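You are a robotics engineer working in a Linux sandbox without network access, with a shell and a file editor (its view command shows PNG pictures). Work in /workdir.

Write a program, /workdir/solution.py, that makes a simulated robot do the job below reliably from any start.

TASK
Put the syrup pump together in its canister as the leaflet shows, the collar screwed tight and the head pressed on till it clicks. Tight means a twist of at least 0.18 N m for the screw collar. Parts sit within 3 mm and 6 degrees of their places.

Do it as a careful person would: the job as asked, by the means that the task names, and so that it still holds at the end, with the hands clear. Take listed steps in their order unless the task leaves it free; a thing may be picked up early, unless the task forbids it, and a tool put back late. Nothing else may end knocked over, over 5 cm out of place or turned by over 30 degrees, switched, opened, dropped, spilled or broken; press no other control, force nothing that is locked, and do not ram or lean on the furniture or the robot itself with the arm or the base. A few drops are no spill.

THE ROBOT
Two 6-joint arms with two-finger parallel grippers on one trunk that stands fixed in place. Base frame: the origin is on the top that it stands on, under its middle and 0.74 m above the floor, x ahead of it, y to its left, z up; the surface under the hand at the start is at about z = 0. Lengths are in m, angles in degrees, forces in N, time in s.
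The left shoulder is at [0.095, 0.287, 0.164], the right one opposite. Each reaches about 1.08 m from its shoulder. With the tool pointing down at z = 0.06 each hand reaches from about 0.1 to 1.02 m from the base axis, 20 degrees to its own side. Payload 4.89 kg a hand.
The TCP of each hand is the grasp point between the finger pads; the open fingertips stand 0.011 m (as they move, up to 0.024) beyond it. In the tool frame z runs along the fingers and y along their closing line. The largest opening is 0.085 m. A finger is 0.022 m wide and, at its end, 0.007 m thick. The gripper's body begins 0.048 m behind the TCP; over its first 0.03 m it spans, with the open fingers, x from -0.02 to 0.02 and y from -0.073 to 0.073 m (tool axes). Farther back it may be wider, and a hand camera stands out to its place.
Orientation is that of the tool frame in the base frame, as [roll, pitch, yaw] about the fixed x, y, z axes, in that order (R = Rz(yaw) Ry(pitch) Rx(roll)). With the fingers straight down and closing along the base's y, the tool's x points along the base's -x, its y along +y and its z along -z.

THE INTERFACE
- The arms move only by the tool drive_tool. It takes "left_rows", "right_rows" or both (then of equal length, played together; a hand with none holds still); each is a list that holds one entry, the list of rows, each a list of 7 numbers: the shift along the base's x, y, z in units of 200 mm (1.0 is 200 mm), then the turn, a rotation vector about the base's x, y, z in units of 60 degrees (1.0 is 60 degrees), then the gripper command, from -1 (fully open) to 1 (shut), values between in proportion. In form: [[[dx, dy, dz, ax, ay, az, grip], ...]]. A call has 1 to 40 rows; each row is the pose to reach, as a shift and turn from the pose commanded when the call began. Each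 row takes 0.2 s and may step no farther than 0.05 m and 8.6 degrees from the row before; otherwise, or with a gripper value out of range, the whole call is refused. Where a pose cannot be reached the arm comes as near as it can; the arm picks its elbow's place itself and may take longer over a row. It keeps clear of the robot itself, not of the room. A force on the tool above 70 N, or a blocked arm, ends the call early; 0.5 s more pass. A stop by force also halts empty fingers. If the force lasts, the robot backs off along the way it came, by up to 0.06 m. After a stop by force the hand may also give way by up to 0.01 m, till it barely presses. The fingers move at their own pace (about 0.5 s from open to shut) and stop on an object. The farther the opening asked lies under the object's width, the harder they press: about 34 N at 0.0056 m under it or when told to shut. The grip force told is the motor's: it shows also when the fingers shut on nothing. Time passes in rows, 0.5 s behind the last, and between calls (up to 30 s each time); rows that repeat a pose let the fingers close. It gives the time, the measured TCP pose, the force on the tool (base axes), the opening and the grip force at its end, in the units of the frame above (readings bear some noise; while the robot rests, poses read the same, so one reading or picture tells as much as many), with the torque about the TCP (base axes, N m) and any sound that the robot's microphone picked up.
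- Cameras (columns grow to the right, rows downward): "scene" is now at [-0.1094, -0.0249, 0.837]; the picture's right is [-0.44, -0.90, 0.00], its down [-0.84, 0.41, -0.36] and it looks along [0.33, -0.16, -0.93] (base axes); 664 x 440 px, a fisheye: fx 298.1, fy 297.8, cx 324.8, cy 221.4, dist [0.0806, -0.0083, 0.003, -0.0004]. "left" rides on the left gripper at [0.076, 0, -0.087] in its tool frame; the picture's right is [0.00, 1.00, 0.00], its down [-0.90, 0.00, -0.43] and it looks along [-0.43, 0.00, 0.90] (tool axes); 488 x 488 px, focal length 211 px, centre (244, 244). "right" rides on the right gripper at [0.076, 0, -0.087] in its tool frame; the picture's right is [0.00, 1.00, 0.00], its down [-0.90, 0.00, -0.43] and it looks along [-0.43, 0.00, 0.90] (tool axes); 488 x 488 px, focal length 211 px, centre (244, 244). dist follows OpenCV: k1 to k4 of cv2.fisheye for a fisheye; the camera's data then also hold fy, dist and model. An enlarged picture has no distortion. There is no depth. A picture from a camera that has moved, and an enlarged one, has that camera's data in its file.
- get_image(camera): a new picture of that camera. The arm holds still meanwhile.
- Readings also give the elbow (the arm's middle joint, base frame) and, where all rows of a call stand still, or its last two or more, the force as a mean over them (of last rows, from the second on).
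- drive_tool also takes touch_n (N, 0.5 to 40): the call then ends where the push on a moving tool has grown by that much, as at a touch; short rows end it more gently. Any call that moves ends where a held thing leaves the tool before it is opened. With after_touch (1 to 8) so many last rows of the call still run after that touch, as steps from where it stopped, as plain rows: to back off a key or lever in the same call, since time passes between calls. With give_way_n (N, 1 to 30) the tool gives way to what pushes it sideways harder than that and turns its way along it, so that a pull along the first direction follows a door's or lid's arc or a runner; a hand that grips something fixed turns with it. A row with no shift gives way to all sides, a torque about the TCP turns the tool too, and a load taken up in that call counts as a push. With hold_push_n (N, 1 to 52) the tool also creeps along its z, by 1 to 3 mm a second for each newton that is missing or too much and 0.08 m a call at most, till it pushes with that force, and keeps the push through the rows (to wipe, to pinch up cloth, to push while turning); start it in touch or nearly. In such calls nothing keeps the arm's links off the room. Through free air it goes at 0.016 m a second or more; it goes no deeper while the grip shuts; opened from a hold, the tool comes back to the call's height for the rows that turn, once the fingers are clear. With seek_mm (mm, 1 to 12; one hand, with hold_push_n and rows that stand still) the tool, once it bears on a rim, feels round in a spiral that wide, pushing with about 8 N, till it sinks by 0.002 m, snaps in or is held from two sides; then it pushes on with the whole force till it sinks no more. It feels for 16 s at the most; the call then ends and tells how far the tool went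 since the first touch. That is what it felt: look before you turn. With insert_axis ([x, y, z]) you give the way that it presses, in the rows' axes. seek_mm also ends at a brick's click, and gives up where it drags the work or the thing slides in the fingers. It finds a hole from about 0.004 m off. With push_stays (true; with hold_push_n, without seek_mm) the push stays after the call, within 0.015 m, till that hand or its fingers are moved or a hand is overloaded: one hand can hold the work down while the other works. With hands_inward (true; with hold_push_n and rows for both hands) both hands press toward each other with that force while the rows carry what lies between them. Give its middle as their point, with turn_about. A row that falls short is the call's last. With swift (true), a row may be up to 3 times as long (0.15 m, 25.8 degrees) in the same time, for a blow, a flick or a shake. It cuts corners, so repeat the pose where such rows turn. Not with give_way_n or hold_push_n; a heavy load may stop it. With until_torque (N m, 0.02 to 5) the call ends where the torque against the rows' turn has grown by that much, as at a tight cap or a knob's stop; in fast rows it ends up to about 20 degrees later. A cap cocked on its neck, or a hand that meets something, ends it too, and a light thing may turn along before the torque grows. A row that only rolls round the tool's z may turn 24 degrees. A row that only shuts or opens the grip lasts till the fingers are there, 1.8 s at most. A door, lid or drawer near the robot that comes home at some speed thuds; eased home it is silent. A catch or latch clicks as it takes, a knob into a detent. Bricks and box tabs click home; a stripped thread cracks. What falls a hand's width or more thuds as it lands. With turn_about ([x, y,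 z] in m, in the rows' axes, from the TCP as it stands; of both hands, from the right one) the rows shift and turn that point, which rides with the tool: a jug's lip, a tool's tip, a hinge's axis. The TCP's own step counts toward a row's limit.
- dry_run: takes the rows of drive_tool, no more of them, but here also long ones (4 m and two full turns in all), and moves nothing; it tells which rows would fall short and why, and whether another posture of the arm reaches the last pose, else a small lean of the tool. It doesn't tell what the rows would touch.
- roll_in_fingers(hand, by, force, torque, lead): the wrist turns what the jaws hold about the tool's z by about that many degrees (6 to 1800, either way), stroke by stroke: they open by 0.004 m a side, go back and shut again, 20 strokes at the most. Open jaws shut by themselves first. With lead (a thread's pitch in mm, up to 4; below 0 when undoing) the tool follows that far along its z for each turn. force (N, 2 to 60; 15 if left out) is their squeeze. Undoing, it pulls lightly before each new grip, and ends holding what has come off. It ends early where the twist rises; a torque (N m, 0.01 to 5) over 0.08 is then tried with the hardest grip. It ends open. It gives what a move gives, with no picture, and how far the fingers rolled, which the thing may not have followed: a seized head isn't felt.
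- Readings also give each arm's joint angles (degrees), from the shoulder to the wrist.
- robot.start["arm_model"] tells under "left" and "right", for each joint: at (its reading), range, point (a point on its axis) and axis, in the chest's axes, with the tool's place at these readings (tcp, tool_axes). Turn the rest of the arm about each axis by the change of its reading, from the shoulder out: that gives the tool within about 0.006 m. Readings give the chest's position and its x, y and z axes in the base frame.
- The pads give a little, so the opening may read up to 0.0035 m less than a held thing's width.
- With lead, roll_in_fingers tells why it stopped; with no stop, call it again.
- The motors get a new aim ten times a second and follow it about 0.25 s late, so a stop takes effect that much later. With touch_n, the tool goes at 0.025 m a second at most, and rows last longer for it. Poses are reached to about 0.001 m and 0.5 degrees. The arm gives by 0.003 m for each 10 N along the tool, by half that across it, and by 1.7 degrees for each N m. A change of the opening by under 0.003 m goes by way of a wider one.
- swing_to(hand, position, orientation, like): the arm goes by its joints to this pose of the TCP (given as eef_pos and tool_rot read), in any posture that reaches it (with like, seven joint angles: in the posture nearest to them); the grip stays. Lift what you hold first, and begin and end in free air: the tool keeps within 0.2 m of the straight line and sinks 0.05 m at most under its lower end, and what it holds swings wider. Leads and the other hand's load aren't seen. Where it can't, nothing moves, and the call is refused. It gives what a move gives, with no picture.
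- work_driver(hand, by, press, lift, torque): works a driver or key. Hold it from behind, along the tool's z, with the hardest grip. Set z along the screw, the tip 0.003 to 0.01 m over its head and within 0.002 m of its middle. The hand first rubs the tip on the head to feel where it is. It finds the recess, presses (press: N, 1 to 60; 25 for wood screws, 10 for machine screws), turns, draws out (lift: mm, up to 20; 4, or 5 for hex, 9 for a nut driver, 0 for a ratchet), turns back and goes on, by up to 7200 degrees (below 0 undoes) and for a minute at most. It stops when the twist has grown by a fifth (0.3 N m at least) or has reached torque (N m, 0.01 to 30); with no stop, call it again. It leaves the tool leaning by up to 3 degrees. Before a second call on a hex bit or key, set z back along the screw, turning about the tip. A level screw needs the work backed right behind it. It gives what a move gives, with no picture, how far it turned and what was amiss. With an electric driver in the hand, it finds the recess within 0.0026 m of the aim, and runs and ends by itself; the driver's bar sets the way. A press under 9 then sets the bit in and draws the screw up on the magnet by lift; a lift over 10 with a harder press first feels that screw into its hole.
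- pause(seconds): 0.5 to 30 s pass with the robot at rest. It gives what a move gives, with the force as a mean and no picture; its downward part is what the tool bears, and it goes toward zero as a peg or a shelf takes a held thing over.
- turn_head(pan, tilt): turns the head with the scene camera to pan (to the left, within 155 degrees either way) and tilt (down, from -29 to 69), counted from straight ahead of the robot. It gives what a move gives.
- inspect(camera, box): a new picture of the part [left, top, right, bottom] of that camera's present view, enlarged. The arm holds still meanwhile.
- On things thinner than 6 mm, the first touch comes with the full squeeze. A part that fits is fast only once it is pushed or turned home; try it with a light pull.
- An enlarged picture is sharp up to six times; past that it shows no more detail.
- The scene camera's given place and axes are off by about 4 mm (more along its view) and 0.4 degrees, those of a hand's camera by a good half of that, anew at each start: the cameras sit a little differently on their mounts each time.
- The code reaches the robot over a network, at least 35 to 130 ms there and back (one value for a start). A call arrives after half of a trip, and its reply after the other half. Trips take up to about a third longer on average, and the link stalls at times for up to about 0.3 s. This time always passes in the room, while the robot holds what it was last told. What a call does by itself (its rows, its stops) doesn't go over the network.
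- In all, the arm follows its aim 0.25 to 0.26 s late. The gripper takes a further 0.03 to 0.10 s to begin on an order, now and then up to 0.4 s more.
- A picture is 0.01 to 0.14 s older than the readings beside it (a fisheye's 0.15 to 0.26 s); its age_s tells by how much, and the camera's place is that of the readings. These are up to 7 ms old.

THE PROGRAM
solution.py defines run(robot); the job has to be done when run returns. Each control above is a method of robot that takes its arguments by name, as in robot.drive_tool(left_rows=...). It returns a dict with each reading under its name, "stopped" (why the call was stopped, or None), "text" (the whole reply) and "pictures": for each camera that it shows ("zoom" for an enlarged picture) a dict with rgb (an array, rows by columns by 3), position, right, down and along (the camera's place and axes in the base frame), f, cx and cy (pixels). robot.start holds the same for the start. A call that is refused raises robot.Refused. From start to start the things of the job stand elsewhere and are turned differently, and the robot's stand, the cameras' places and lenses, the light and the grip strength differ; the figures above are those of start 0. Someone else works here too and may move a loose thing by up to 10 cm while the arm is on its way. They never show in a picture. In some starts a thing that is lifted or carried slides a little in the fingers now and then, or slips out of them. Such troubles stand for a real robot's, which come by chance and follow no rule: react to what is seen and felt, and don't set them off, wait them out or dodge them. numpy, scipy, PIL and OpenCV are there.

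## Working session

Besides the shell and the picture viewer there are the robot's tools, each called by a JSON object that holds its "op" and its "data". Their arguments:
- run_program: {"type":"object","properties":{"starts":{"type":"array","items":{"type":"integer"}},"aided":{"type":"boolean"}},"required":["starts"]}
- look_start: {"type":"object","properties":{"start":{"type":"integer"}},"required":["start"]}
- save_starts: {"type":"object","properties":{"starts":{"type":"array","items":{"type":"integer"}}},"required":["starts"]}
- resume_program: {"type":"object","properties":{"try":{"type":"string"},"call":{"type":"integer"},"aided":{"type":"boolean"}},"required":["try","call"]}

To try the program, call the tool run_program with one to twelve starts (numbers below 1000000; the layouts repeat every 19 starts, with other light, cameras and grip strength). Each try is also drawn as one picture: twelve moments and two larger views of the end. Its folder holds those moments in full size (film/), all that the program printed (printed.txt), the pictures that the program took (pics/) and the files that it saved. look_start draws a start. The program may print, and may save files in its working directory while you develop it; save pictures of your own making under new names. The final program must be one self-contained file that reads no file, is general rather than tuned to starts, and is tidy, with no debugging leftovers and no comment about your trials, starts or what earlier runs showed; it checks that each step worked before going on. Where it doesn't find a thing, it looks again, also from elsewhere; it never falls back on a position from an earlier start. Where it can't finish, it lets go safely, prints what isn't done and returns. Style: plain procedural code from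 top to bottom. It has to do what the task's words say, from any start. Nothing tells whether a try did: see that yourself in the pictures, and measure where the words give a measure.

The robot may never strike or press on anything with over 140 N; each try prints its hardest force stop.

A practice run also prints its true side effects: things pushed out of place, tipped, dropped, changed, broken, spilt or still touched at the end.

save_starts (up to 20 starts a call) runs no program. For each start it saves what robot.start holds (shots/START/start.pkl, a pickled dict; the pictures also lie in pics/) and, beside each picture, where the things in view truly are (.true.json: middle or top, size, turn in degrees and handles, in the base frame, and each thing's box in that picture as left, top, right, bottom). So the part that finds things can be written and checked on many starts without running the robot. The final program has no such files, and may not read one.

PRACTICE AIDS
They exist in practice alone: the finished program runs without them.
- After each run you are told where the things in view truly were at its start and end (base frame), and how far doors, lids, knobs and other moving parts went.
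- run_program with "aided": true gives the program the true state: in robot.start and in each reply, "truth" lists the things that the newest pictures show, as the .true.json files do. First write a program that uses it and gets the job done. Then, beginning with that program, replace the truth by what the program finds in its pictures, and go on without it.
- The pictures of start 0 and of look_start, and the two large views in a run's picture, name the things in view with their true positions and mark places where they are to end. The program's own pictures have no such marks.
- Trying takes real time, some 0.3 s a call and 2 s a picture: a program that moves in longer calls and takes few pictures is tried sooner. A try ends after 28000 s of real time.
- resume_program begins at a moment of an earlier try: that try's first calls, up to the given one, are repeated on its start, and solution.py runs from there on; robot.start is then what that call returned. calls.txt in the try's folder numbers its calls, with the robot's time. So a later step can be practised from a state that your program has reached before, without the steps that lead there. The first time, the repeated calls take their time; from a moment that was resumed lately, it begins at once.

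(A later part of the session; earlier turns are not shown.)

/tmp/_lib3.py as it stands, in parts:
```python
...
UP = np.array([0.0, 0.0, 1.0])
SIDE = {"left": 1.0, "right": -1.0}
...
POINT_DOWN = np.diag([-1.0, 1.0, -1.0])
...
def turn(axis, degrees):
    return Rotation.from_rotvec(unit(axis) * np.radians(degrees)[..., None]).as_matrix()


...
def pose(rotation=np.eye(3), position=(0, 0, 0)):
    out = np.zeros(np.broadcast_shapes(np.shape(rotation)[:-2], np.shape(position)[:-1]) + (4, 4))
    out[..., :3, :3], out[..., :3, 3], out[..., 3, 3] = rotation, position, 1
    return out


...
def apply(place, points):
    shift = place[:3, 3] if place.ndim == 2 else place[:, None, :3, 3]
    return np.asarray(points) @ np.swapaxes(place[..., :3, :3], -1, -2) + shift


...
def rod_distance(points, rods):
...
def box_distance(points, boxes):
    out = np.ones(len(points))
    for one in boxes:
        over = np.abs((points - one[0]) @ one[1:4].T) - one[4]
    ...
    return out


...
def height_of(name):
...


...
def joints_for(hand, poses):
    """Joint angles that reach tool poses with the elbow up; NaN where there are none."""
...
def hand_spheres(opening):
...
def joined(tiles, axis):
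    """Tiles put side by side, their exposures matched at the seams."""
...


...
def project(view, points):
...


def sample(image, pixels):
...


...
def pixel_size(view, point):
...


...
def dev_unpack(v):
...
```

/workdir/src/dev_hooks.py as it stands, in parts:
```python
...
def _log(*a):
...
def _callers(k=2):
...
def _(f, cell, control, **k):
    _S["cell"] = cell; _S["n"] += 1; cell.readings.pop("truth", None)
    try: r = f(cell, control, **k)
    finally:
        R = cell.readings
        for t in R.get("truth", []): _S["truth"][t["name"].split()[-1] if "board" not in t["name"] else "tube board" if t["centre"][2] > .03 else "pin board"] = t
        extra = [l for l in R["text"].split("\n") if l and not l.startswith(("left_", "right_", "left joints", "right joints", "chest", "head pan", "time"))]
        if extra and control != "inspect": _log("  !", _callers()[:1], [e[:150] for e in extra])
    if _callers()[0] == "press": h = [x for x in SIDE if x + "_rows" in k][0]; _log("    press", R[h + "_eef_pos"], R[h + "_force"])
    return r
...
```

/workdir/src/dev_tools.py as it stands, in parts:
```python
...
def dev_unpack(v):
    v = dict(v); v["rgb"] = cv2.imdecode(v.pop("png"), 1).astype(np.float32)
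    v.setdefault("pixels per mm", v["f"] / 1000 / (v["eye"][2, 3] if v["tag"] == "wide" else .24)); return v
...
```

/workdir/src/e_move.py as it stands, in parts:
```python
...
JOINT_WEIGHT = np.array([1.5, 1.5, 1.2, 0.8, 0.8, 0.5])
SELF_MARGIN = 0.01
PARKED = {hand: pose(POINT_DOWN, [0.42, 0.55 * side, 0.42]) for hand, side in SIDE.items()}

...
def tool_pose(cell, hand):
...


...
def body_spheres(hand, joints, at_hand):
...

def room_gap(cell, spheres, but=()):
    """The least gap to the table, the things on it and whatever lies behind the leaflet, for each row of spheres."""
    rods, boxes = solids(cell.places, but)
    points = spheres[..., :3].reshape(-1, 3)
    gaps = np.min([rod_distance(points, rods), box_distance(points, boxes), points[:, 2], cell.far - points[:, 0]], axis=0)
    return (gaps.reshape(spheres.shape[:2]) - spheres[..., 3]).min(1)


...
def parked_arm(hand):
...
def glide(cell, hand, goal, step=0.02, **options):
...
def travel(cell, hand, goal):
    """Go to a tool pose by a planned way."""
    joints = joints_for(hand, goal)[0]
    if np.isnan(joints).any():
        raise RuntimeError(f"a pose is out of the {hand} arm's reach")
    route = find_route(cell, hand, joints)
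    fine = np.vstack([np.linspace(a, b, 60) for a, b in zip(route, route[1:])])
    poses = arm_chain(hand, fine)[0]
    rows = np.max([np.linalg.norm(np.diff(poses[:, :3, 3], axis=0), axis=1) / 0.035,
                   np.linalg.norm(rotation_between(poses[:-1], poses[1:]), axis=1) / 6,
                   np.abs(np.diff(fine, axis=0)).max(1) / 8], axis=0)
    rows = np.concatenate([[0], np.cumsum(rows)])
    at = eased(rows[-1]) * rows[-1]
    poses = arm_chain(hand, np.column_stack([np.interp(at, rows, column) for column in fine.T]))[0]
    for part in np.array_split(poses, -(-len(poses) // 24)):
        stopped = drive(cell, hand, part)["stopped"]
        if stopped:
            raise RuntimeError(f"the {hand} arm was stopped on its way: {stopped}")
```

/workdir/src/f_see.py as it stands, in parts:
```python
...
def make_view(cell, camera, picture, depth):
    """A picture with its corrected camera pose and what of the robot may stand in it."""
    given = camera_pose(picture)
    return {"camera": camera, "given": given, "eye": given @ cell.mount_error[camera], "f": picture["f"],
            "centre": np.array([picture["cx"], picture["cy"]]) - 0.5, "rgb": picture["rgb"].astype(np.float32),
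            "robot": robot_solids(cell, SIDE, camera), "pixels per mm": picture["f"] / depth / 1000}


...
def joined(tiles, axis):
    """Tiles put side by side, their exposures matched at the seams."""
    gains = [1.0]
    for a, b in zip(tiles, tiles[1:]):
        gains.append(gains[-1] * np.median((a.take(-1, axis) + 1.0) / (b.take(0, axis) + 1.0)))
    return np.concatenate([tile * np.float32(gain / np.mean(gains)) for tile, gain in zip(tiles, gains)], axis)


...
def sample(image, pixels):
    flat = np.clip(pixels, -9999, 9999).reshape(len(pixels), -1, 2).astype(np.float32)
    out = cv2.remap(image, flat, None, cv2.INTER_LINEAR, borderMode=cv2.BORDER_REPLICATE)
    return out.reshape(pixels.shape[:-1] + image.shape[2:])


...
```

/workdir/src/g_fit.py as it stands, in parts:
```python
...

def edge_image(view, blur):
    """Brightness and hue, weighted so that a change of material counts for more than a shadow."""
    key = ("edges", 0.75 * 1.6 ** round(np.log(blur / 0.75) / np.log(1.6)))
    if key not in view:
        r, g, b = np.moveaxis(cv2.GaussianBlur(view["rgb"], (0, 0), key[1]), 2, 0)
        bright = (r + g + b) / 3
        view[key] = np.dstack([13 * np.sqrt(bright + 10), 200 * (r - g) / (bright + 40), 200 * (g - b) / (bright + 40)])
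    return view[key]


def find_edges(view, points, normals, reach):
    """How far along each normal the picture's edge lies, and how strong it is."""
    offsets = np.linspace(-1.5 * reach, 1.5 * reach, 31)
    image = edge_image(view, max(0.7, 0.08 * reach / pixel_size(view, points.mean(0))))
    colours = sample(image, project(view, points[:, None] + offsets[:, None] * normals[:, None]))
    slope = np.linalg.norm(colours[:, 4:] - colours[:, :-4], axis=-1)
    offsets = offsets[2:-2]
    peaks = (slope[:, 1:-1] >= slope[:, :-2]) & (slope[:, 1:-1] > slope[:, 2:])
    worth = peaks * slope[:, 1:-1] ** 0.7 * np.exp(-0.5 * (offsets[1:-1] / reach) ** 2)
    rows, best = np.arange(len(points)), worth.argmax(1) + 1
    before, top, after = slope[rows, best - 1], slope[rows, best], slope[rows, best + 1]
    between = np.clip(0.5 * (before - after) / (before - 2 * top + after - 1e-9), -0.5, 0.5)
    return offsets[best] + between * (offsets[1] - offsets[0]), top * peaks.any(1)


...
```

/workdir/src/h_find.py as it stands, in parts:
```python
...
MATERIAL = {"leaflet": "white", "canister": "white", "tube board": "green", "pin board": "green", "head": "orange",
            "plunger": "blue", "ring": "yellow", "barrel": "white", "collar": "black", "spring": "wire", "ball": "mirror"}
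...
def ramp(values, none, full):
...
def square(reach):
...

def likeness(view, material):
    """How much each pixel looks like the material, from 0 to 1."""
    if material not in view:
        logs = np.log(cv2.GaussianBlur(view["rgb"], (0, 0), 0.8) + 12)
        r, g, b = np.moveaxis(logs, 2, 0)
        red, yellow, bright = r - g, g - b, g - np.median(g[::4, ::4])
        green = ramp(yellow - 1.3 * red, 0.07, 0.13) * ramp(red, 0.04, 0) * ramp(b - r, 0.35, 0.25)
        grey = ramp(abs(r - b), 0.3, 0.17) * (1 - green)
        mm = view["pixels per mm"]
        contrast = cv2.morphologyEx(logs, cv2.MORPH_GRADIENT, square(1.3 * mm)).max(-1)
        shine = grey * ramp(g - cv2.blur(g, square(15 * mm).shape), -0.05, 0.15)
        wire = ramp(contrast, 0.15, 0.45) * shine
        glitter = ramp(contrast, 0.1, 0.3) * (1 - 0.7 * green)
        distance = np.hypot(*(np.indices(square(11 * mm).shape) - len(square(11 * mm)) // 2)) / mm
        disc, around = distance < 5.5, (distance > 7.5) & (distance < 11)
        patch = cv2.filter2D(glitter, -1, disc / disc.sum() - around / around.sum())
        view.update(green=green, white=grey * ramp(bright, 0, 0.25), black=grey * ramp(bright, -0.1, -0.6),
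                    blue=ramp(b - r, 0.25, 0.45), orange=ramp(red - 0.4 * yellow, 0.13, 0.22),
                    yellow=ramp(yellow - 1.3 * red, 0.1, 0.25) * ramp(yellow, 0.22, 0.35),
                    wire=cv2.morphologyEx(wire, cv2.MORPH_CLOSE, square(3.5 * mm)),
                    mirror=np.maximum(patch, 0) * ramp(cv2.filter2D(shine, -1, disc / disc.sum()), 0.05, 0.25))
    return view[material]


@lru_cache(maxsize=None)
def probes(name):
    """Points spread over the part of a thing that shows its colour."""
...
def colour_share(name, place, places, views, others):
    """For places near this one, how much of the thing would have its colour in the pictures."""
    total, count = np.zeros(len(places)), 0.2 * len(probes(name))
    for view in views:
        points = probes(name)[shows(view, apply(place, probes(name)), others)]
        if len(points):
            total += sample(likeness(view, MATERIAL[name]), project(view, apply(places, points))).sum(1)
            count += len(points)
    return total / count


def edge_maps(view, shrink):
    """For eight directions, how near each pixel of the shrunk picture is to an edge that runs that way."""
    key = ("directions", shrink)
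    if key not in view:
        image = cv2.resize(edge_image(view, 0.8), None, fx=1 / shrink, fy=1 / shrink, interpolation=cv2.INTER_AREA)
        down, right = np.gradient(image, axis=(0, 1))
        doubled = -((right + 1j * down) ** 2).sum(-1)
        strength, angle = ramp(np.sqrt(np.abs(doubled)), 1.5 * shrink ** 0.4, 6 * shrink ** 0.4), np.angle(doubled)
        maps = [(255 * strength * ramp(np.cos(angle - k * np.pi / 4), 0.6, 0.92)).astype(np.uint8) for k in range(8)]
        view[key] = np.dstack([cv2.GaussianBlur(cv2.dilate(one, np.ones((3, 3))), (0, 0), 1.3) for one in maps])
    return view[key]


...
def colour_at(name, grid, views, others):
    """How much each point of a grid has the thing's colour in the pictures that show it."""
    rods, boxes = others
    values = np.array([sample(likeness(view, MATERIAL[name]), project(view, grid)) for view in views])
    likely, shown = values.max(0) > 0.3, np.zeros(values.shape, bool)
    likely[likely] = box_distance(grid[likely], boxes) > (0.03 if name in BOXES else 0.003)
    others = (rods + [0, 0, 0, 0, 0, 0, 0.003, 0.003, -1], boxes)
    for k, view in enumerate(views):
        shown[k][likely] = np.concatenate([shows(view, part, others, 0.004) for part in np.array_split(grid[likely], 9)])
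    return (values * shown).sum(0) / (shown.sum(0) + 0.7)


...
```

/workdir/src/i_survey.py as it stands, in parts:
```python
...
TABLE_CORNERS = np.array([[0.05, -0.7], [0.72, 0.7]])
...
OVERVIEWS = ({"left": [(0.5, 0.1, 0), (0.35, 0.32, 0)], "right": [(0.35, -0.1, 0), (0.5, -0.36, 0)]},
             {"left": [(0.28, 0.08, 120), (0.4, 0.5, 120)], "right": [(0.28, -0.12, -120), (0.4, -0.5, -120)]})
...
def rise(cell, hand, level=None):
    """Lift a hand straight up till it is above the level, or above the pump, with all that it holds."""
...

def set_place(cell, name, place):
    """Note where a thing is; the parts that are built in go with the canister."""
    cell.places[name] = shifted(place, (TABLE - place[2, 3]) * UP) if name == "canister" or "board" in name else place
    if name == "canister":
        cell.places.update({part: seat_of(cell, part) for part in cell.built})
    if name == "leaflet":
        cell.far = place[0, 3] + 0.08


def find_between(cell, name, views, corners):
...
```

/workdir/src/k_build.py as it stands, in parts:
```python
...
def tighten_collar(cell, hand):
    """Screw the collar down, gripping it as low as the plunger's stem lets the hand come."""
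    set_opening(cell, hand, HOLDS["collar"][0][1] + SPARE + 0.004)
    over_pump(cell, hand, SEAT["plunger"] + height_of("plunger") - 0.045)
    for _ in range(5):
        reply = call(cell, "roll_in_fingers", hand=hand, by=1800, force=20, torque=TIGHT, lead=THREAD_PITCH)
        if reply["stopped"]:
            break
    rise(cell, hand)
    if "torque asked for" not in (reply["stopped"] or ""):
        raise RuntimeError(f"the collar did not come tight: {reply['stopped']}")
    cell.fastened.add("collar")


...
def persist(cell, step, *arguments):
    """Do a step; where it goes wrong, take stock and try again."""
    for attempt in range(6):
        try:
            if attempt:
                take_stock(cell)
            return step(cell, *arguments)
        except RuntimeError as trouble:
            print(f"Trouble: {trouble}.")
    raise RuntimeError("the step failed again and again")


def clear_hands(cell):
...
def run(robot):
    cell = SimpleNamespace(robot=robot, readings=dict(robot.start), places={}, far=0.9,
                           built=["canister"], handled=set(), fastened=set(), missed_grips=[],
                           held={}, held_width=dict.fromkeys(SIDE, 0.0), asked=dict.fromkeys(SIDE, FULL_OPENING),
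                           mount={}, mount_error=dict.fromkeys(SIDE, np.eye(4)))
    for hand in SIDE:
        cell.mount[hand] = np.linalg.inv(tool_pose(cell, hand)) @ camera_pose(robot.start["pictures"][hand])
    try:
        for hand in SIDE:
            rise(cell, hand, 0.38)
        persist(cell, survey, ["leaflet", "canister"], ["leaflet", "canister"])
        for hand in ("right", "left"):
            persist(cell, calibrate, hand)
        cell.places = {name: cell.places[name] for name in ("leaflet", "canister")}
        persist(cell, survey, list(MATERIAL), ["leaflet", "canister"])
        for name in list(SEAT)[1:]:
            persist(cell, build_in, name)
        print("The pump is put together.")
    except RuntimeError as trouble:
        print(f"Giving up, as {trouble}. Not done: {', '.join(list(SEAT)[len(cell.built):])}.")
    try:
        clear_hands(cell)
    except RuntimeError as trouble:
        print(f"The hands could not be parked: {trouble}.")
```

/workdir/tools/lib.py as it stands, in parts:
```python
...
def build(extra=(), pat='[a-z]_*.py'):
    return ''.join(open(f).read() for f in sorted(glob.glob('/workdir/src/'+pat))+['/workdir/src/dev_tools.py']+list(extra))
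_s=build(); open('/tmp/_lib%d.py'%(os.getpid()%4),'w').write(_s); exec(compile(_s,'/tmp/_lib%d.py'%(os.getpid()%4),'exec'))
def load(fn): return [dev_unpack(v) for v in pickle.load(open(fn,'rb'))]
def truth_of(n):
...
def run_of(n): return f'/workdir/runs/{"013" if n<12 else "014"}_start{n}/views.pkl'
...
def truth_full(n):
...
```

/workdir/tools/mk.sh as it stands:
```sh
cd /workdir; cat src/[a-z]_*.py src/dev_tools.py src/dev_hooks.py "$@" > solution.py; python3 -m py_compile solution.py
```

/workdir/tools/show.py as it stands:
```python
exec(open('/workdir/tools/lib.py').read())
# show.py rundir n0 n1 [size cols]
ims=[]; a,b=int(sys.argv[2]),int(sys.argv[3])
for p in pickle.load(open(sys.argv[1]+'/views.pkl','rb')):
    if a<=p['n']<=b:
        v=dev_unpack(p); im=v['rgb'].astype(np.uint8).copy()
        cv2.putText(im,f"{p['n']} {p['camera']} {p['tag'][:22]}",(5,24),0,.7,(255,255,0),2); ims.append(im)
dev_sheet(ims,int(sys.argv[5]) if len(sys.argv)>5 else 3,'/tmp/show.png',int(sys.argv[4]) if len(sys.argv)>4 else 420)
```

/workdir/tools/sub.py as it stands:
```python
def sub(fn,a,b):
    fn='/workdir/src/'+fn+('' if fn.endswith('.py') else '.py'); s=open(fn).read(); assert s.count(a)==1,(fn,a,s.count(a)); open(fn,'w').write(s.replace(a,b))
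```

View /workdir/runs/020_start8/film.png

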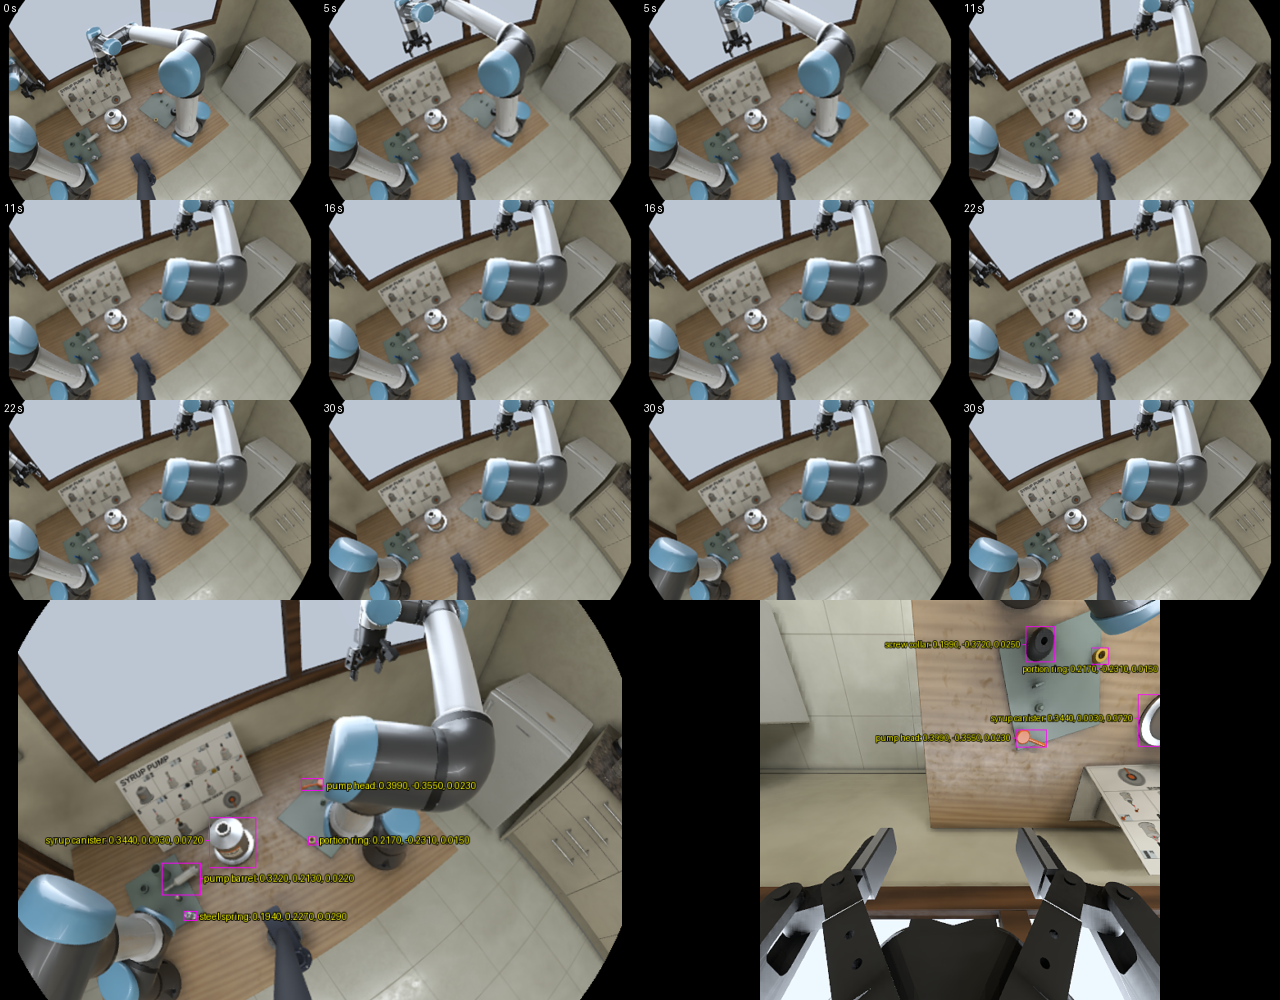

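```bash
cd /workdir && python3 - <<'EOF'
exec(open('/workdir/tools/lib.py').read())
for n in range(19):
    s=pickle.load(open(f'shots/{n}/start.pkl','rb')); T=truth_of(n)
    out=[]
    for h in SIDE:
        b=body_spheres(h,np.delete(s[h+'_joint angles'],2),hand_spheres(.085))
        out.append(f"{np.array(s[h+'_eef_pos'])*1000} xmax {(b[:,0]+b[:,3]).max()*1000:.0f}")
    print(n,*out,'leaflet',T.get('leaflet',{}).get('centre'), s['left_tool_rot'])
EOF
for s in 3 11 12; do echo == $s; grep -E "TROUBLE|tighten_collar'|False|rings|lowered|ome_in (head|barrel)|easure_load.*head" runs/020_start$s/log.txt | cut -c1-170; done
```

```text
0 [635.7 432.7 333.1] xmax 698 [ 577.2 -168.   285.5] xmax 639 leaflet [0.592, 0.103, 0.133] [-180.0, 0.0, 180.0]
1 [545.8 130.3 338.8] xmax 607 [ 588.  -288.4  268.2] xmax 650 leaflet [0.614, -0.107, 0.133] [-180.0, 0.0, -180.0]
2 [543.9 138.  344.5] xmax 606 [ 646.  -386.5  261.6] xmax 708 leaflet [0.617, -0.061, 0.133] [-180.0, 0.0, 180.0]
3 [631.5 338.1 272.9] xmax 693 [ 511.6 -230.7  317.5] xmax 573 leaflet [0.602, 0.103, 0.133] [-180.0, 0.0, -180.0]
4 [544.2 238.2 256.3] xmax 606 [ 631.  -320.6  320.7] xmax 693 leaflet [0.613, -0.056, 0.133] [180.0, 0.0, -179.9]
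5 [619.3 476.9 280.6] xmax 681 [553.9 -87.5 354.2] xmax 616 leaflet [0.601, 0.112, 0.133] [180.0, 0.0, 180.0]
6 [621.1 513.2 259.6] xmax 683 [554.9 -82.4 298. ] xmax 617 leaflet [0.608, 0.019, 0.133] [180.0, 0.0, -180.0]
7 [557.4 206.2 260.8] xmax 619 [ 578.  -198.5  347.4] xmax 639 leaflet [0.568, -0.067, 0.133] [-180.0, 0.0, -180.0]
8 [637.9 374.3 293.7] xmax 700 [553.1 -94.8 259.2] xmax 615 leaflet [0.562, 0.036, 0.133] [-180.0, 0.0, -180.0]
9 [561.7 201.9 356.1] xmax 624 [ 533.6 -172.8  260.6] xmax 595 leaflet [0.631, -0.131, 0.133] [-180.0, 0.0, -180.0]
10 [604.8 190.6 330.4] xmax 667 [ 592.8 -337.1  317.6] xmax 654 leaflet [0.556, -0.15, 0.133] [-180.0, 0.0, -180.0]
11 [642.  343.2 274.6] xmax 704 [ 557.4 -212.4  333.6] xmax 619 leaflet [0.609, -0.012, 0.133] [-180.0, 0.0, 180.0]
12 [618.3 405.4 276.2] xmax 680 [ 599.  -201.1  262.3] xmax 661 leaflet [0.607, -0.059, 0.133] [180.0, 0.0, 180.0]
13 [642.  254.1 269.6] xmax 704 [ 627.9 -241.   293.4] xmax 690 leaflet [0.607, -0.018, 0.133] [180.0, 0.0, 180.0]
14 [542.  144.5 289.2] xmax 604 [ 609.6 -374.5  285. ] xmax 672 leaflet [0.625, -0.061, 0.133] [180.0, 0.0, -179.9]
15 [548.8 243.3 258.8] xmax 611 [ 524.3 -199.   321.4] xmax 586 leaflet [0.602, -0.026, 0.133] [-180.0, 0.0, -179.9]
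16 [550.  110.2 306.4] xmax 612 [ 627.6 -450.6  289.1] xmax 689 leaflet [0.618, -0.16, 0.133] [-180.0, 0.0, -179.9]
17 [532.7 175.7 328.6] xmax 595 [ 594.3 -242.7  317.3] xmax 656 leaflet [0.614, -0.035, 0.133] [-180.0, 0.0, 180.0]
18 [630.2 361.5 281. ] xmax 692 [ 556.9 -218.4  279.9] xmax 619 leaflet [0.613, -0.018, 0.133] [180.0, 0.0, -180.0]
== 3
 119   303     lowered True [398.4  23.   55.9] [4.6, -2.1, -0.5]
 128   327     home_in barrel 0.25 at [399.   20.   92.2] tilt 1.0 err [-1.  -1.  -0.8] ttilt 0
 128   327     home_in barrel 0.25 at [399.   21.1  92.2] tilt 0.9 err [-1.   0.1 -0.8] ttilt 0
 131   333     rings 0.001 median 34 ridge 1.36
 131   333     rings 0.009 median 27 ridge 1.47
 131   333     empty peek False
 166   394     lowered True [399.9  21.8 155.6] [-0.3, 0.0, 0.5]
 172   404     rings 0.001 median 80 ridge 1.33
 172   404     rings 0.009 median 29 ridge 1.47
 211   468     lowered True [398.5  21.3 130.7] [-0.3, -0.2, -0.7]
 217   478     rings 0.0075 median 53 ridge 2.64
 251   536     lowered True [400.1  22.1 132.7] [-0.1, -0.2, 0.8]
 269   576   TROUBLE the collar is not where it was ['pick_up', 'take_hold']
 336   684     lowered True [399.6  20.3 137.3] [0.3, 0.3, 0.1]
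 352   783   ! ['tighten_collar'] ['fingers rolled: 898.0', 'strokes: 8', 'stopped: the twist at the wrist rose to the torque asked for']
 392   859     lowered True [399.8  21.8 161. ] [0.6, 0.4, -0.2]
 439   949     fit ['measure_load', 'lower_in'] head 0.58 at [391.7  -7.1 251.9] tilt 0.1 err [-0.3 -0.1 -1.1] ttilt 1 dyaw -0.2 moved [-0.3  0.2  0.6]
 439   949     fit ['measure_load', 'lower_in'] head 0.64 at [391.2  -6.3 251.8] tilt 1.5 err [-0.8  0.7 -1.2] ttilt 1 dyaw -1.4 moved [-0. -0. -0.]
 439   949     fit ['measure_load', 'lower_in'] head 0.62 at [391.2  -6.  251.7] tilt 2.1 err [-0.8  1.  -1.3] ttilt 1 dyaw -1.8 moved [-0.1 -0.1 -0.1]
 446   962     lowered True [398.7  22.4 206.1] [-0.5, -1.1, -0.7]
 448   962     fit ['measure_load', 'press_on'] head 0.61 at [391.4  -5.6 220.5] tilt 0.4 err [-0.6  1.4 -0.5] ttilt 2 dyaw -1.7 moved [-0.   0.1 -0.2]
 448   962     fit ['measure_load', 'press_on'] head 0.61 at [391.1  -5.8 220.6] tilt 1.2 err [-0.9  1.2 -0.4] ttilt 2 dyaw -2.2 moved [0. 0. 0.]
 448   962     fit ['measure_load', 'press_on'] head 0.60 at [391.3  -5.4 220.4] tilt 0.3 err [-0.7  1.6 -0.6] ttilt 2 dyaw -2.3 moved [-0.1 -0.1 -0. ]
 465   991     home_in head 0.56 at [392.9  -6.8 213.6] tilt 2.4 err [-0.1 -0.8 -0.4] ttilt 3 dyaw 0.6
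 465   991     home_in head 0.56 at [392.8  -6.8 213.6] tilt 2.4 err [-0.2 -0.8 -0.4] ttilt 3 dyaw 0.6
== 11
 118   222     lowered True [313.4 -29.5  58. ] [-0.5, -0.1, 0.3]
 127   241     home_in barrel 0.36 at [312.3 -30.6  92.3] tilt 0.7 err [-0.7 -0.6 -0.7] ttilt 0
 127   241     home_in barrel 0.36 at [312.7 -30.3  92.3] tilt 0.5 err [-0.3 -0.3 -0.7] ttilt 0
 130   246     rings 0.001 median 29 ridge 1.08
 130   246     rings 0.009 median 21 ridge 1.48
 130   246     empty peek False
 158   307     lowered True [314.5 -29.2 156.1] [-0.8, -0.2, -0.4]
 164   317     rings 0.001 median 63 ridge 1.28
 164   317     rings 0.009 median 21 ridge 1.54
 198   382     lowered True [314.1 -29.8 132.1] [-0.6, -0.2, -0.5]
 204   392     rings 0.0075 median 54 ridge 2.70
 260   489     lowered True [314.6 -29.2 134.1] [-0.6, 0.1, 0.3]
 300   567     lowered True [314.8 -29.7 140.2] [0.2, 0.4, 1.1]
 316   666   ! ['tighten_collar'] ['fingers rolled: 897.0', 'strokes: 8', 'stopped: the twist at the wrist rose to the torque asked for']
 358   747     lowered True [314.6 -30.6 162.9] [-0.2, 0.2, 0.9]
 395   822     fit ['measure_load', 'lower_in'] head 0.40 at [333.4 -50.8 254.3] tilt 0.2 err [2.4 2.2 0.3] ttilt 5 dyaw 7.2 moved [ 0.2 -0.6  0.8]
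 395   822     fit ['measure_load', 'lower_in'] head 0.45 at [331.4 -53.6 253.3] tilt 6.1 err [ 0.4 -0.6 -0.7] ttilt 5 dyaw -2.1 moved [-0.5 -0.1 -0. ]
 395   822     fit ['measure_load', 'lower_in'] head 0.46 at [331.3 -53.7 253.3] tilt 6.2 err [ 0.3 -0.7 -0.7] ttilt 5 dyaw -1.9 moved [-0.5 -0.2 -0.1]
 401   834     lowered True [313.6 -30.  205.5] [0.7, -0.2, 0.4]
 403   834     fit ['measure_load', 'press_on'] head 0.49 at [334.6 -50.3 220.4] tilt 0.1 err [ 0.6 -0.3 -0.6] ttilt 1 dyaw -1.7 moved [ 0.1 -0.3  0.4]
 403   834     fit ['measure_load', 'press_on'] head 0.61 at [334.7 -49.9 220.5] tilt 0.5 err [ 0.7  0.1 -0.5] ttilt 1 dyaw -0.2 moved [-0.1  0.1 -0. ]
 403   834     fit ['measure_load', 'press_on'] head 0.62 at [334.6 -49.9 220.5] tilt 0.6 err [ 0.6  0.1 -0.5] ttilt 1 dyaw -0.2 moved [-0.  0.  0.]
 422   866     home_in head 0.68 at [334.2 -49.9 212.4] tilt 0.8 err [ 0.2  0.1 -0.6] ttilt 2 dyaw 0.2
 422   866     home_in head 0.68 at [334.2 -49.9 212.4] tilt 0.7 err [ 0.2  0.1 -0.6] ttilt 2 dyaw 0.2
== 12
 120   279     lowered True [295.2 -25.9  55.8] [-0.1, 0.8, 0.1]
 130   300     home_in barrel 0.31 at [295.2 -26.4  92.3] tilt 0.8 err [-0.8 -0.4 -0.7] ttilt 0
 130   300     home_in barrel 0.31 at [295.5 -26.1  92.3] tilt 0.4 err [-0.5 -0.1 -0.7] ttilt 0
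 133   306     rings 0.001 median 44 ridge 1.28
 133   306     rings 0.009 median 32 ridge 1.38
 133   306     empty peek False
 164   357     lowered True [295.4 -26.8 155.3] [0.3, -0.3, -0.7]
 170   367     rings 0.001 median 94 ridge 1.27
 170   367     rings 0.009 median 32 ridge 1.37
 208   443     lowered True [293.7 -23.9 130.6] [0.9, -9.0, 3.6]
 214   453     rings 0.0075 median 71 ridge 2.08
 244   510     lowered True [294.6 -25.8 132.8] [0.4, -1.0, 0.8]
 290   603     lowered True [294.8 -26.1 136.5] [-2.5, 2.4, 0.4]
 307   705   ! ['tighten_collar'] ['fingers rolled: 898.0', 'strokes: 8', 'stopped: the twist at the wrist rose to the torque asked for']
 347   782     lowered True [295.1 -26.6 160.5] [0.0, -0.1, 1.5]
 383   864     fit ['measure_load', 'lower_in'] head 0.52 at [322.3 -21.  255.6] tilt 0.1 err [-0.7 -1.  -1.4] ttilt 1 dyaw -0.8 moved [-0.6 -0.3  0.2]
 383   864     fit ['measure_load', 'lower_in'] head 0.56 at [322.1 -20.8 255.7] tilt 2.0 err [-0.9 -0.8 -1.3] ttilt 1 dyaw -0.7 moved [-0. -0.  0.]
 383   864     fit ['measure_load', 'lower_in'] head 0.57 at [322.1 -20.9 255.7] tilt 1.0 err [-0.9 -0.9 -1.3] ttilt 1 dyaw -0.4 moved [-0. -0.  0.]
 392   879     lowered True [295.1 -27.1 204.4] [-0.2, 1.2, -0.5]
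 394   879     fit ['measure_load', 'press_on'] head 0.59 at [323.5 -19.7 219.1] tilt 0.4 err [-0.5 -0.7 -0.9] ttilt 1 dyaw -0.4 moved [0.4 0.  0.2]
 394   879     fit ['measure_load', 'press_on'] head 0.60 at [323.7 -19.6 219.1] tilt 0.2 err [-0.3 -0.6 -0.9] ttilt 1 dyaw -0.5 moved [-0. -0.  0.]
 394   879     fit ['measure_load', 'press_on'] head 0.60 at [323.7 -19.7 219. ] tilt 0.6 err [-0.3 -0.7 -1. ] ttilt 1 dyaw -0.4 moved [ 0.  0. -0.]
 412   910     home_in head 0.65 at [323.2 -19.2 212.5] tilt 0.3 err [ 0.2 -0.2 -0.5] ttilt 1 dyaw -0.0
 412   910     home_in head 0.65 at [323.2 -19.2 212.5] tilt 0.2 err [ 0.2 -0.2 -0.5] ttilt 1 dyaw -0.0
```

```bash
cd /workdir && cat > tools/surv.py <<'EOF'
exec(open('/workdir/tools/lib.py').read())
import resource
for n in map(int,sys.argv[1:]):
    P=pickle.load(open(run_of(n),'rb'))[:4]; V=[dev_unpack(p) for p in P]; M=pickle.load(open('/workdir/tools/mounts.pkl','rb'))[n]
    for v in V:
        im=v['rgb']; v['rgb']=joined([joined([im[y:y+488,x:x+488] for y in (0,488)],0) for x in (0,488,976)],1); v['eye']=v['given']@M[v['camera']]
    T=truth_full(n); cell=SimpleNamespace(places={},held={},built=['canister']); out=[]; t0=time.process_time()
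    for name in MATERIAL:
        p,s=find_between(cell,name,V,TABLE_CORNERS); set_place(cell,name,p)
        e=np.linalg.norm((apply(p,[.029*(name=='head'),0,height_of(name)/2])-T[name]['centre'])[:2])*1000 if name in T else -1
        out.append(f"{name[:4]} {s:.2f}/{e:.0f}")
    print(n,*out,f"cpu {time.process_time()-t0:.0f} MB",resource.getrusage(0).ru_maxrss//1000,flush=True)
EOF
python3 tools/surv.py 0 3; cat tools/all.sh
cp -r src /tmp/src_before_mem
cat > /tmp/e2.py <<'EOF'
exec(open('/workdir/tools/sub.py').read())
sub('f_see','"rgb": picture["rgb"].astype(np.float32),','"rgb": picture["rgb"],')
sub('f_see','''    return np.concatenate([tile * np.float32(gain / np.mean(gains)) for tile, gain in zip(tiles, gains)], axis)''',
'''    return np.concatenate([cv2.convertScaleAbs(tile, alpha=gain / np.mean(gains)) for tile, gain in zip(tiles, gains)], axis)''')
sub('f_see','''    return out.reshape(pixels.shape[:-1] + image.shape[2:])''','''    return out.reshape(pixels.shape[:-1] + image.shape[2:]).astype(np.float32)


def blurred(image, blur):
    return cv2.GaussianBlur(image.astype(np.float32), (0, 0), blur)''')
s=open('/workdir/src/g_fit.py').read()
a=s[s.index('def edge_image'):s.index('    slope = np.linalg.norm(colours')]
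sub('g_fit',a,'''def edge_colours(rgb):
    """Brightness and hue, weighted so that a change of material counts for more than a shadow."""
    r, g, b = np.moveaxis(rgb, 2, 0)
    bright = (r + g + b) / 3
    return 13 * np.sqrt(bright + 10), 200 * (r - g) / (bright + 40), 200 * (g - b) / (bright + 40)


def find_edges(view, points, normals, reach):
    """How far along each normal the picture's edge lies, and how strong it is."""
    offsets = np.linspace(-1.5 * reach, 1.5 * reach, 31)
    pixels = project(view, points[:, None] + offsets[:, None] * normals[:, None])
    left, top = np.maximum(pixels.min((0, 1)) - 8, 0).astype(int)
    right, bottom = np.minimum(pixels.max((0, 1)) + 8, 9999).astype(int)
    patch = blurred(view["rgb"][top:bottom, left:right], max(0.75, 0.08 * reach / pixel_size(view, points.mean(0))))
    colours = np.dstack(edge_colours(sample(patch, pixels - [left, top])))
''')
s=open('/workdir/src/h_find.py').read()
a=s[s.index('def likeness'):s.index('@lru_cache(maxsize=None)\ndef probes')]
sub('h_find',a,'''def material_map(rgb, mm, material):
    """How much each pixel looks like the material, from 0 to 1; mm is a millimetre in pixels."""
    logs = np.log(blurred(rgb, 0.8) + 12)
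    r, g, b = np.moveaxis(logs, 2, 0)
    red, yellow = r - g, g - b
    if material == "blue":
        return ramp(b - r, 0.25, 0.45)
    if material == "orange":
        return ramp(red - 0.4 * yellow, 0.13, 0.22)
    if material == "yellow":
        return ramp(yellow - 1.3 * red, 0.1, 0.25) * ramp(yellow, 0.22, 0.35)
    green = ramp(yellow - 1.3 * red, 0.07, 0.13) * ramp(red, 0.04, 0) * ramp(b - r, 0.35, 0.25)
    if material == "green":
        return green
    grey = ramp(abs(r - b), 0.3, 0.17) * (1 - green)
    if material in ("white", "black"):
        return grey * ramp(g - np.median(g[::4, ::4]), *((0, 0.25) if material == "white" else (-0.1, -0.6)))
    contrast = cv2.morphologyEx(logs, cv2.MORPH_GRADIENT, square(1.3 * mm)).max(-1)
    shine = grey * ramp(g - cv2.blur(g, square(15 * mm).shape), -0.05, 0.15)
    if material == "wire":
        return cv2.morphologyEx(ramp(contrast, 0.15, 0.45) * shine, cv2.MORPH_CLOSE, square(3.5 * mm))
    distance = np.hypot(*(np.indices(square(11 * mm).shape) - len(square(11 * mm)) // 2)) / mm
    disc, around = distance < 5.5, (distance > 7.5) & (distance < 11)
    patch = cv2.filter2D(ramp(contrast, 0.1, 0.3) * (1 - 0.7 * green), -1, disc / disc.sum() - around / around.sum())
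    return np.maximum(patch, 0) * ramp(cv2.filter2D(shine, -1, disc / disc.sum()), 0.05, 0.25)


def likeness(view, name, points):
    """How much the picture looks like a thing's material at these points."""
    material = MATERIAL[name]
    if material not in view:
        view[material] = cv2.convertScaleAbs(material_map(view["rgb"], view["pixels per mm"], material), alpha=255)
    return sample(view[material], project(view, points)) / 255


''')
sub('h_find','sample(likeness(view, MATERIAL[name]), project(view, apply(places, points))).sum(1)','likeness(view, name, apply(places, points)).sum(1)')
sub('h_find','[sample(likeness(view, MATERIAL[name]), project(view, grid)) for view in views]','[likeness(view, name, grid) for view in views]')
sub('h_find','''        image = cv2.resize(edge_image(view, 0.8), None, fx=1 / shrink, fy=1 / shrink, interpolation=cv2.INTER_AREA)
        down, right = np.gradient(image, axis=(0, 1))
        doubled = -((right + 1j * down) ** 2).sum(-1)
''','''        image = cv2.resize(blurred(view["rgb"], 0.75), None, fx=1 / shrink, fy=1 / shrink, interpolation=cv2.INTER_AREA)
        doubled = -sum((right + 1j * down) ** 2 for down, right in map(np.gradient, edge_colours(image)))
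''')
sub('dev_tools','cv2.imdecode(v.pop("png"), 1).astype(np.float32)','cv2.imdecode(v.pop("png"), 1)')
EOF
python3 /tmp/e2.py; python3 tools/surv.py 0 3; python3 -c "
import pickle; print(pickle.load(open('/workdir/shots/0/start.pkl','rb'))['pictures']['left']['rgb'].dtype)"
```

```text
0 leaf 0.57/6 cani 0.55/0 tube 0.65/1 pin  0.63/0 head 0.73/1 plun 0.58/1 ring 0.57/0 barr 0.55/1 coll 0.52/0 spri 0.42/0 ball 0.56/2 cpu 28 MB 655
3 leaf 0.57/6 cani 0.65/1 tube 0.69/1 pin  0.69/2 head 0.77/1 plun 0.71/0 ring 0.90/1 barr 0.63/1 coll 0.63/1 spri 0.60/1 ball 0.53/1 cpu 26 MB 655
export OMP_NUM_THREADS=1 OPENBLAS_NUM_THREADS=1; (python3 $1 0 1 2 3 4 5 6 7 8 9 > /tmp/o1 2>&1 &  python3 $1 10 11 12 13 14 15 16 17 18 > /tmp/o2 2>&1; wait); cat /tmp/o1 /tmp/o2
0 leaf 0.57/6 cani 0.54/0 tube 0.66/1 pin  0.65/0 head 0.72/1 plun 0.57/1 ring 0.56/0 barr 0.55/1 coll 0.52/0 spri 0.41/0 ball 0.56/2 cpu 28 MB 346
3 leaf 0.56/6 cani 0.64/1 tube 0.69/1 pin  0.69/2 head 0.76/1 plun 0.70/0 ring 0.89/1 barr 0.63/1 coll 0.64/1 spri 0.60/1 ball 0.53/1 cpu 28 MB 359
uint8
```

```bash
cd /workdir && cat > /tmp/m.py <<'EOF'
import tracemalloc,sys
src=open('/workdir/tools/surv.py').read().split('import resource')
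exec(src[0]); import resource
print('base',resource.getrusage(0).ru_maxrss//1000)
tracemalloc.start(); PK={}
def wrap(n):
    f=globals()[n]
    def g(*a,**k):
        c=tracemalloc.get_traced_memory()[0]; tracemalloc.reset_peak(); r=f(*a,**k); p=tracemalloc.get_traced_memory()[1]
        key=(n,a[0] if isinstance(a[0],str) else '')
        if p-c>PK.get(key,(0,0))[0]: PK[key]=(p-c,c)
        return r
    globals()[n]=g
for n in 'material_map edge_maps colour_share colour_at edge_share fit'.split(): wrap(n)
exec(src[1])
for k,v in sorted(PK.items(),key=lambda x:-x[1][0])[:12]: print(k,v[0]>>20,v[1]>>20)
print(tracemalloc.get_traced_memory()[0]>>20)
EOF
OMP_NUM_THREADS=1 python3 /tmp/m.py 0
```

```text
base 85
0 leaf 0.57/6 cani 0.54/0 tube 0.66/1 pin  0.65/0 head 0.72/1 plun 0.57/1 ring 0.56/0 barr 0.55/1 coll 0.52/0 spri 0.41/0 ball 0.56/2 cpu 61 MB 355
('edge_share', 'head') 89 99
('colour_at', 'ball') 83 152
('material_map', '') 76 152
('edge_maps', '') 76 61
('colour_at', 'spring') 66 141
('colour_share', 'barrel') 61 132
('edge_share', 'leaflet') 60 56
('colour_at', 'collar') 59 132
('colour_at', 'leaflet') 58 26
('colour_at', 'tube board') 53 87
('colour_at', 'ring') 50 130
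('colour_at', 'plunger') 48 121
147
```

```bash
cd /workdir && cat > /tmp/e3.py <<'EOF'
exec(open('/workdir/tools/sub.py').read())
sub('e_move','''    """The least gap to the table, the things on it and whatever lies behind the leaflet, for each row of spheres."""''',
'''    """The least gap to the table, the things on it and whatever lies behind and beside it, for each row of spheres."""''')
sub('e_move','''    gaps = np.min([rod_distance(points, rods), box_distance(points, boxes), points[:, 2], cell.far - points[:, 0]], axis=0)
''','''    gaps = np.min([rod_distance(points, rods), box_distance(points, boxes),
                   cell.far - points[:, 0], HALF_WIDTH - abs(points[:, 1]), points[:, 2]], axis=0)
''')
sub('e_move','SELF_MARGIN = 0.01\n','SELF_MARGIN, HALF_WIDTH = 0.01, 0.82\n')
sub('e_move','''        if stopped:
''','''        if stopped:
            cell.bumps += 1
''')
sub('k_build','''            print(f"Trouble: {trouble}.")
''','''            print(f"Trouble: {trouble}.")
        if cell.bumps > 1:
            raise RuntimeError("something unseen is in the arms' way")
''')
sub('k_build','''places={}, far=0.9,
''','''places={}, bumps=0,
                           far=max(robot.start[hand + "_eef_pos"][0] for hand in SIDE) + 0.06,
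''')
sub('k_build','''            rise(cell, hand, 0.38)
''','''            draw_back(cell, hand)
''')
sub('i_survey','''def set_place(cell, name, place):''','''def draw_back(cell, hand):
    """Bring a hand up and straight toward the robot, away from whatever stands at the back of the table."""
    rise(cell, hand, 0.28)
    x, _, z = PARKED[hand][:3, 3]
    glide(cell, hand, pose(POINT_DOWN, [x, tool_pose(cell, hand)[1, 3], z]))


def set_place(cell, name, place):''')
EOF
python3 /tmp/e3.py; python3 - <<'EOF'
exec(open('/workdir/tools/lib.py').read())
b=parked_arm('left'); print((b[:,1]+b[:,3]).max(), joints_for('left',PARKED['left']))
for sp in OVERVIEWS:
  for h in SIDE:
    for x,y,yaw in sp[h]:
        j=joints_for(h,pose(turn(UP, yaw) @ POINT_DOWN, [x, y, 0.42]))
        if np.isnan(j).any(): print(h,x,y,yaw,'NAN'); continue
        b=body_spheres(h,j,hand_spheres(.085)); print(h,x,y,yaw,j,(abs(b[:,1])+b[:,3]).max().round(3),(b[:,0]+b[:,3]).max().round(3))
import glob
for fn in sorted(glob.glob('runs/019*/views.pkl')+glob.glob('runs/020*/views.pkl')):
    m=[0,0]
    for p in pickle.load(open(fn,'rb')):
        r=p['robot'][0]; ys=np.concatenate([r[:,1],r[:,4]]); rr=np.concatenate([r[:,6]]*2)
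        m=[min(m[0],(ys-rr).min()),max(m[1],(ys+rr).max())]
    print(fn,np.array(m)*1000)
EOF
python3 tools/mont.py /tmp/m.png 4 400 $(for i in $(seq 0 18); do echo shots/$i/pics/000_scene.png; done)
```

```text
0.642812919803375 [[-40.3 -16.8  93.3  76.5  90.  -40.3]]
left 0.5 0.1 0 [[21.8  5.8 73.2 78.9 90.  21.8]] 0.488 0.562
left 0.35 0.32 0 [[ -6.9 -27.6  99.5  72.   90.   -6.9]] 0.5 0.412
right 0.35 -0.1 0 [[29.7 -9.9 88.2 78.3 90.  29.7]] 0.52 0.412
right 0.5 -0.36 0 [[-9.8 -8.2 86.8 78.6 90.  -9.8]] 0.534 0.562
left 0.28 0.08 120 [[ 37.8 -13.7  91.1  77.5  90.  157.8]] 0.546 0.35
left 0.4 0.5 120 [[-35.8 -21.5  96.3  74.8  90.   84.2]] 0.606 0.47
right 0.28 -0.12 -120 [[ 32.6 -18.3  94.3  76.   90.  152.6]] 0.556 0.35
right 0.4 -0.5 -120 [[-35.8 -21.5  96.3  74.8  90.   84.2]] 0.606 0.47
runs/019_start0/views.pkl [-671.9  712.2]
runs/019_start1/views.pkl [-730.7  670.7]
runs/019_start11/views.pkl [-672.2  671.6]
runs/019_start15/views.pkl [-671.7  670.8]
runs/020_start11/views.pkl [-693.8  670.7]
runs/020_start12/views.pkl [-678.8  688. ]
runs/020_start3/views.pkl [-673.2  685.2]
runs/020_start8/views.pkl [0 0]
```

View /tmp/m.png

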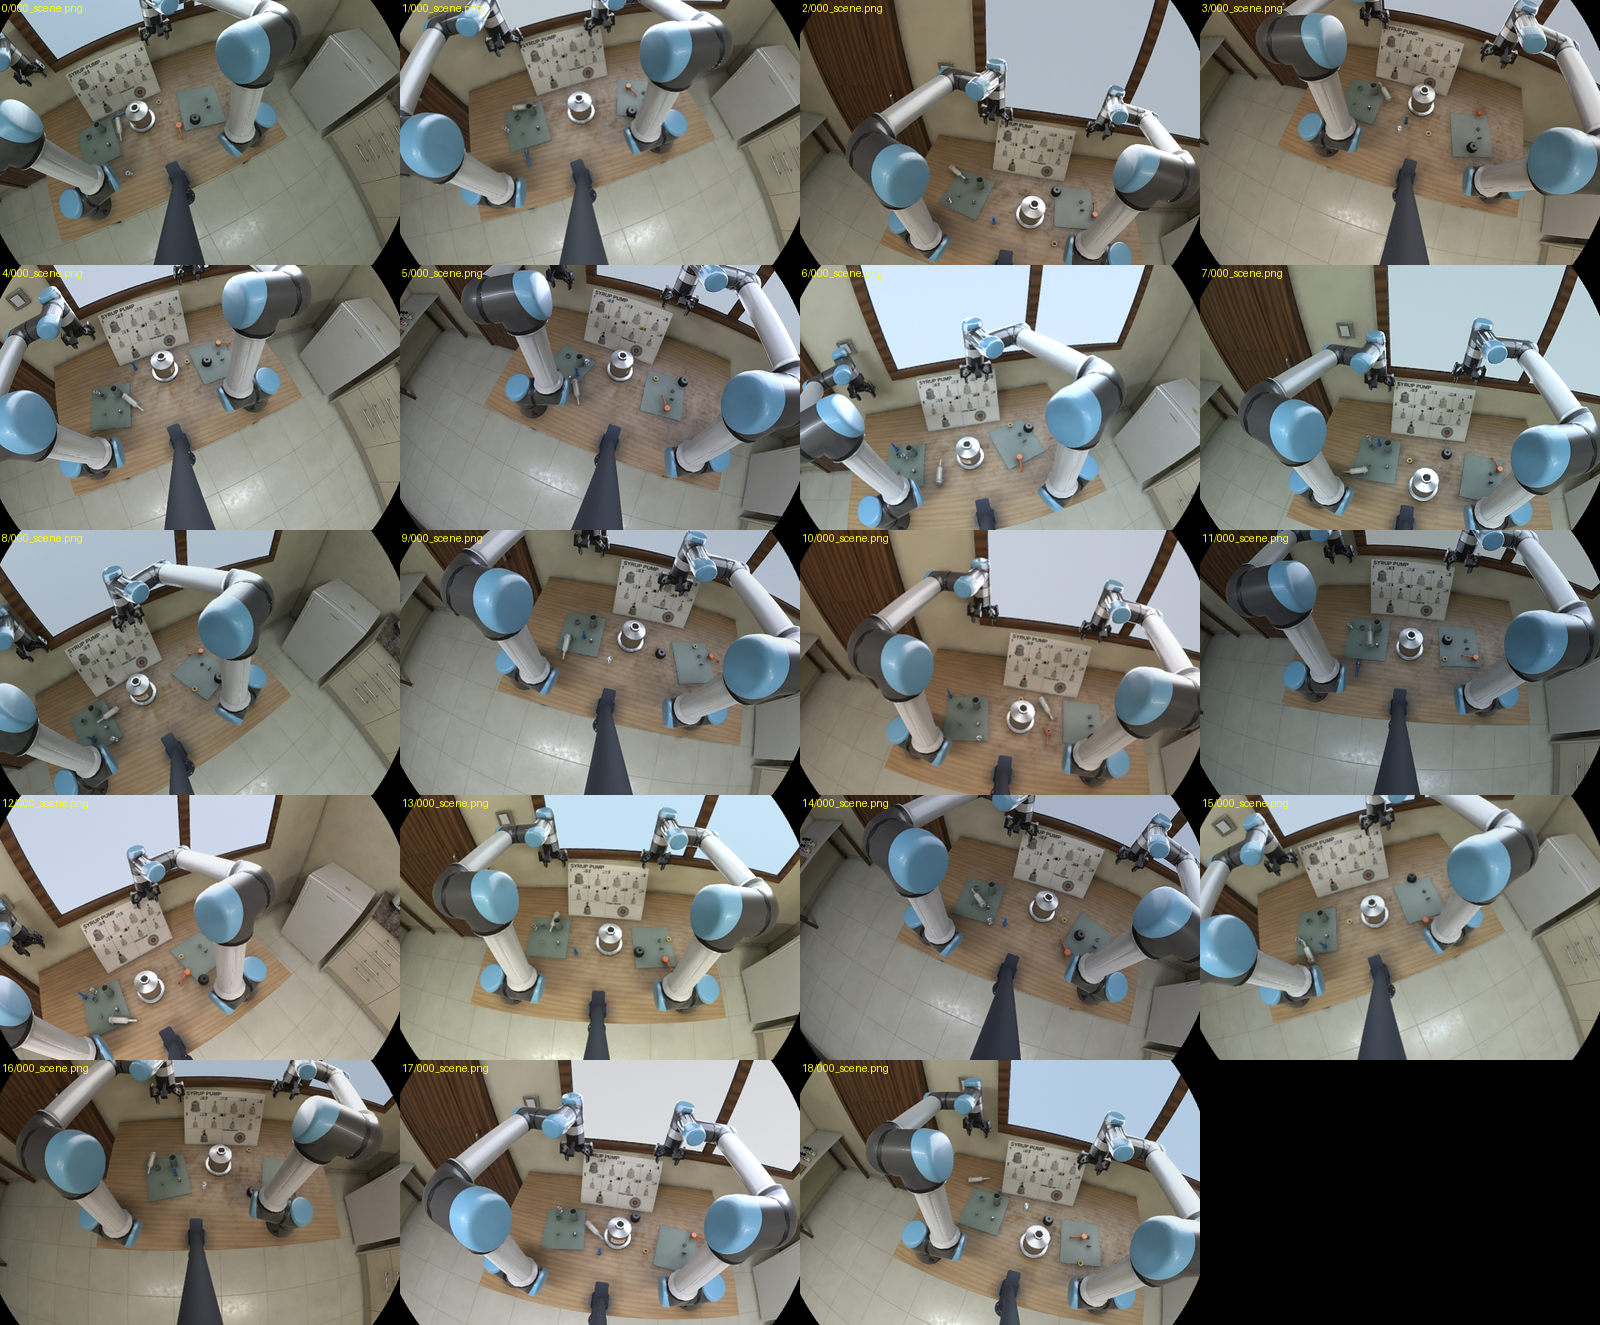

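```bash
cd /workdir && cat > /tmp/e4.py <<'EOF'
exec(open('/workdir/tools/sub.py').read())
sub('e_move','whatever lies behind and beside it,','whatever lies behind the leaflet,')
sub('e_move','''box_distance(points, boxes),
                   cell.far - points[:, 0], HALF_WIDTH - abs(points[:, 1]), points[:, 2]], axis=0)''','''box_distance(points, boxes), points[:, 2], cell.far - points[:, 0]], axis=0)''')
sub('e_move','SELF_MARGIN, HALF_WIDTH = 0.01, 0.82\n','SELF_MARGIN = 0.01\n')
sub('k_build','force=20, torque','force=8, torque')
sub('dev_hooks','''    if _callers()[0] == "press"''','''    if control == "roll_in_fingers": _log("    rolled", R[k["hand"] + "_eef_pos"], R[k["hand"] + "_ft_torque"])
    if _callers()[0] == "press"''')
EOF
python3 /tmp/e4.py; bash tools/mk.sh
```

```text
(no output)
```

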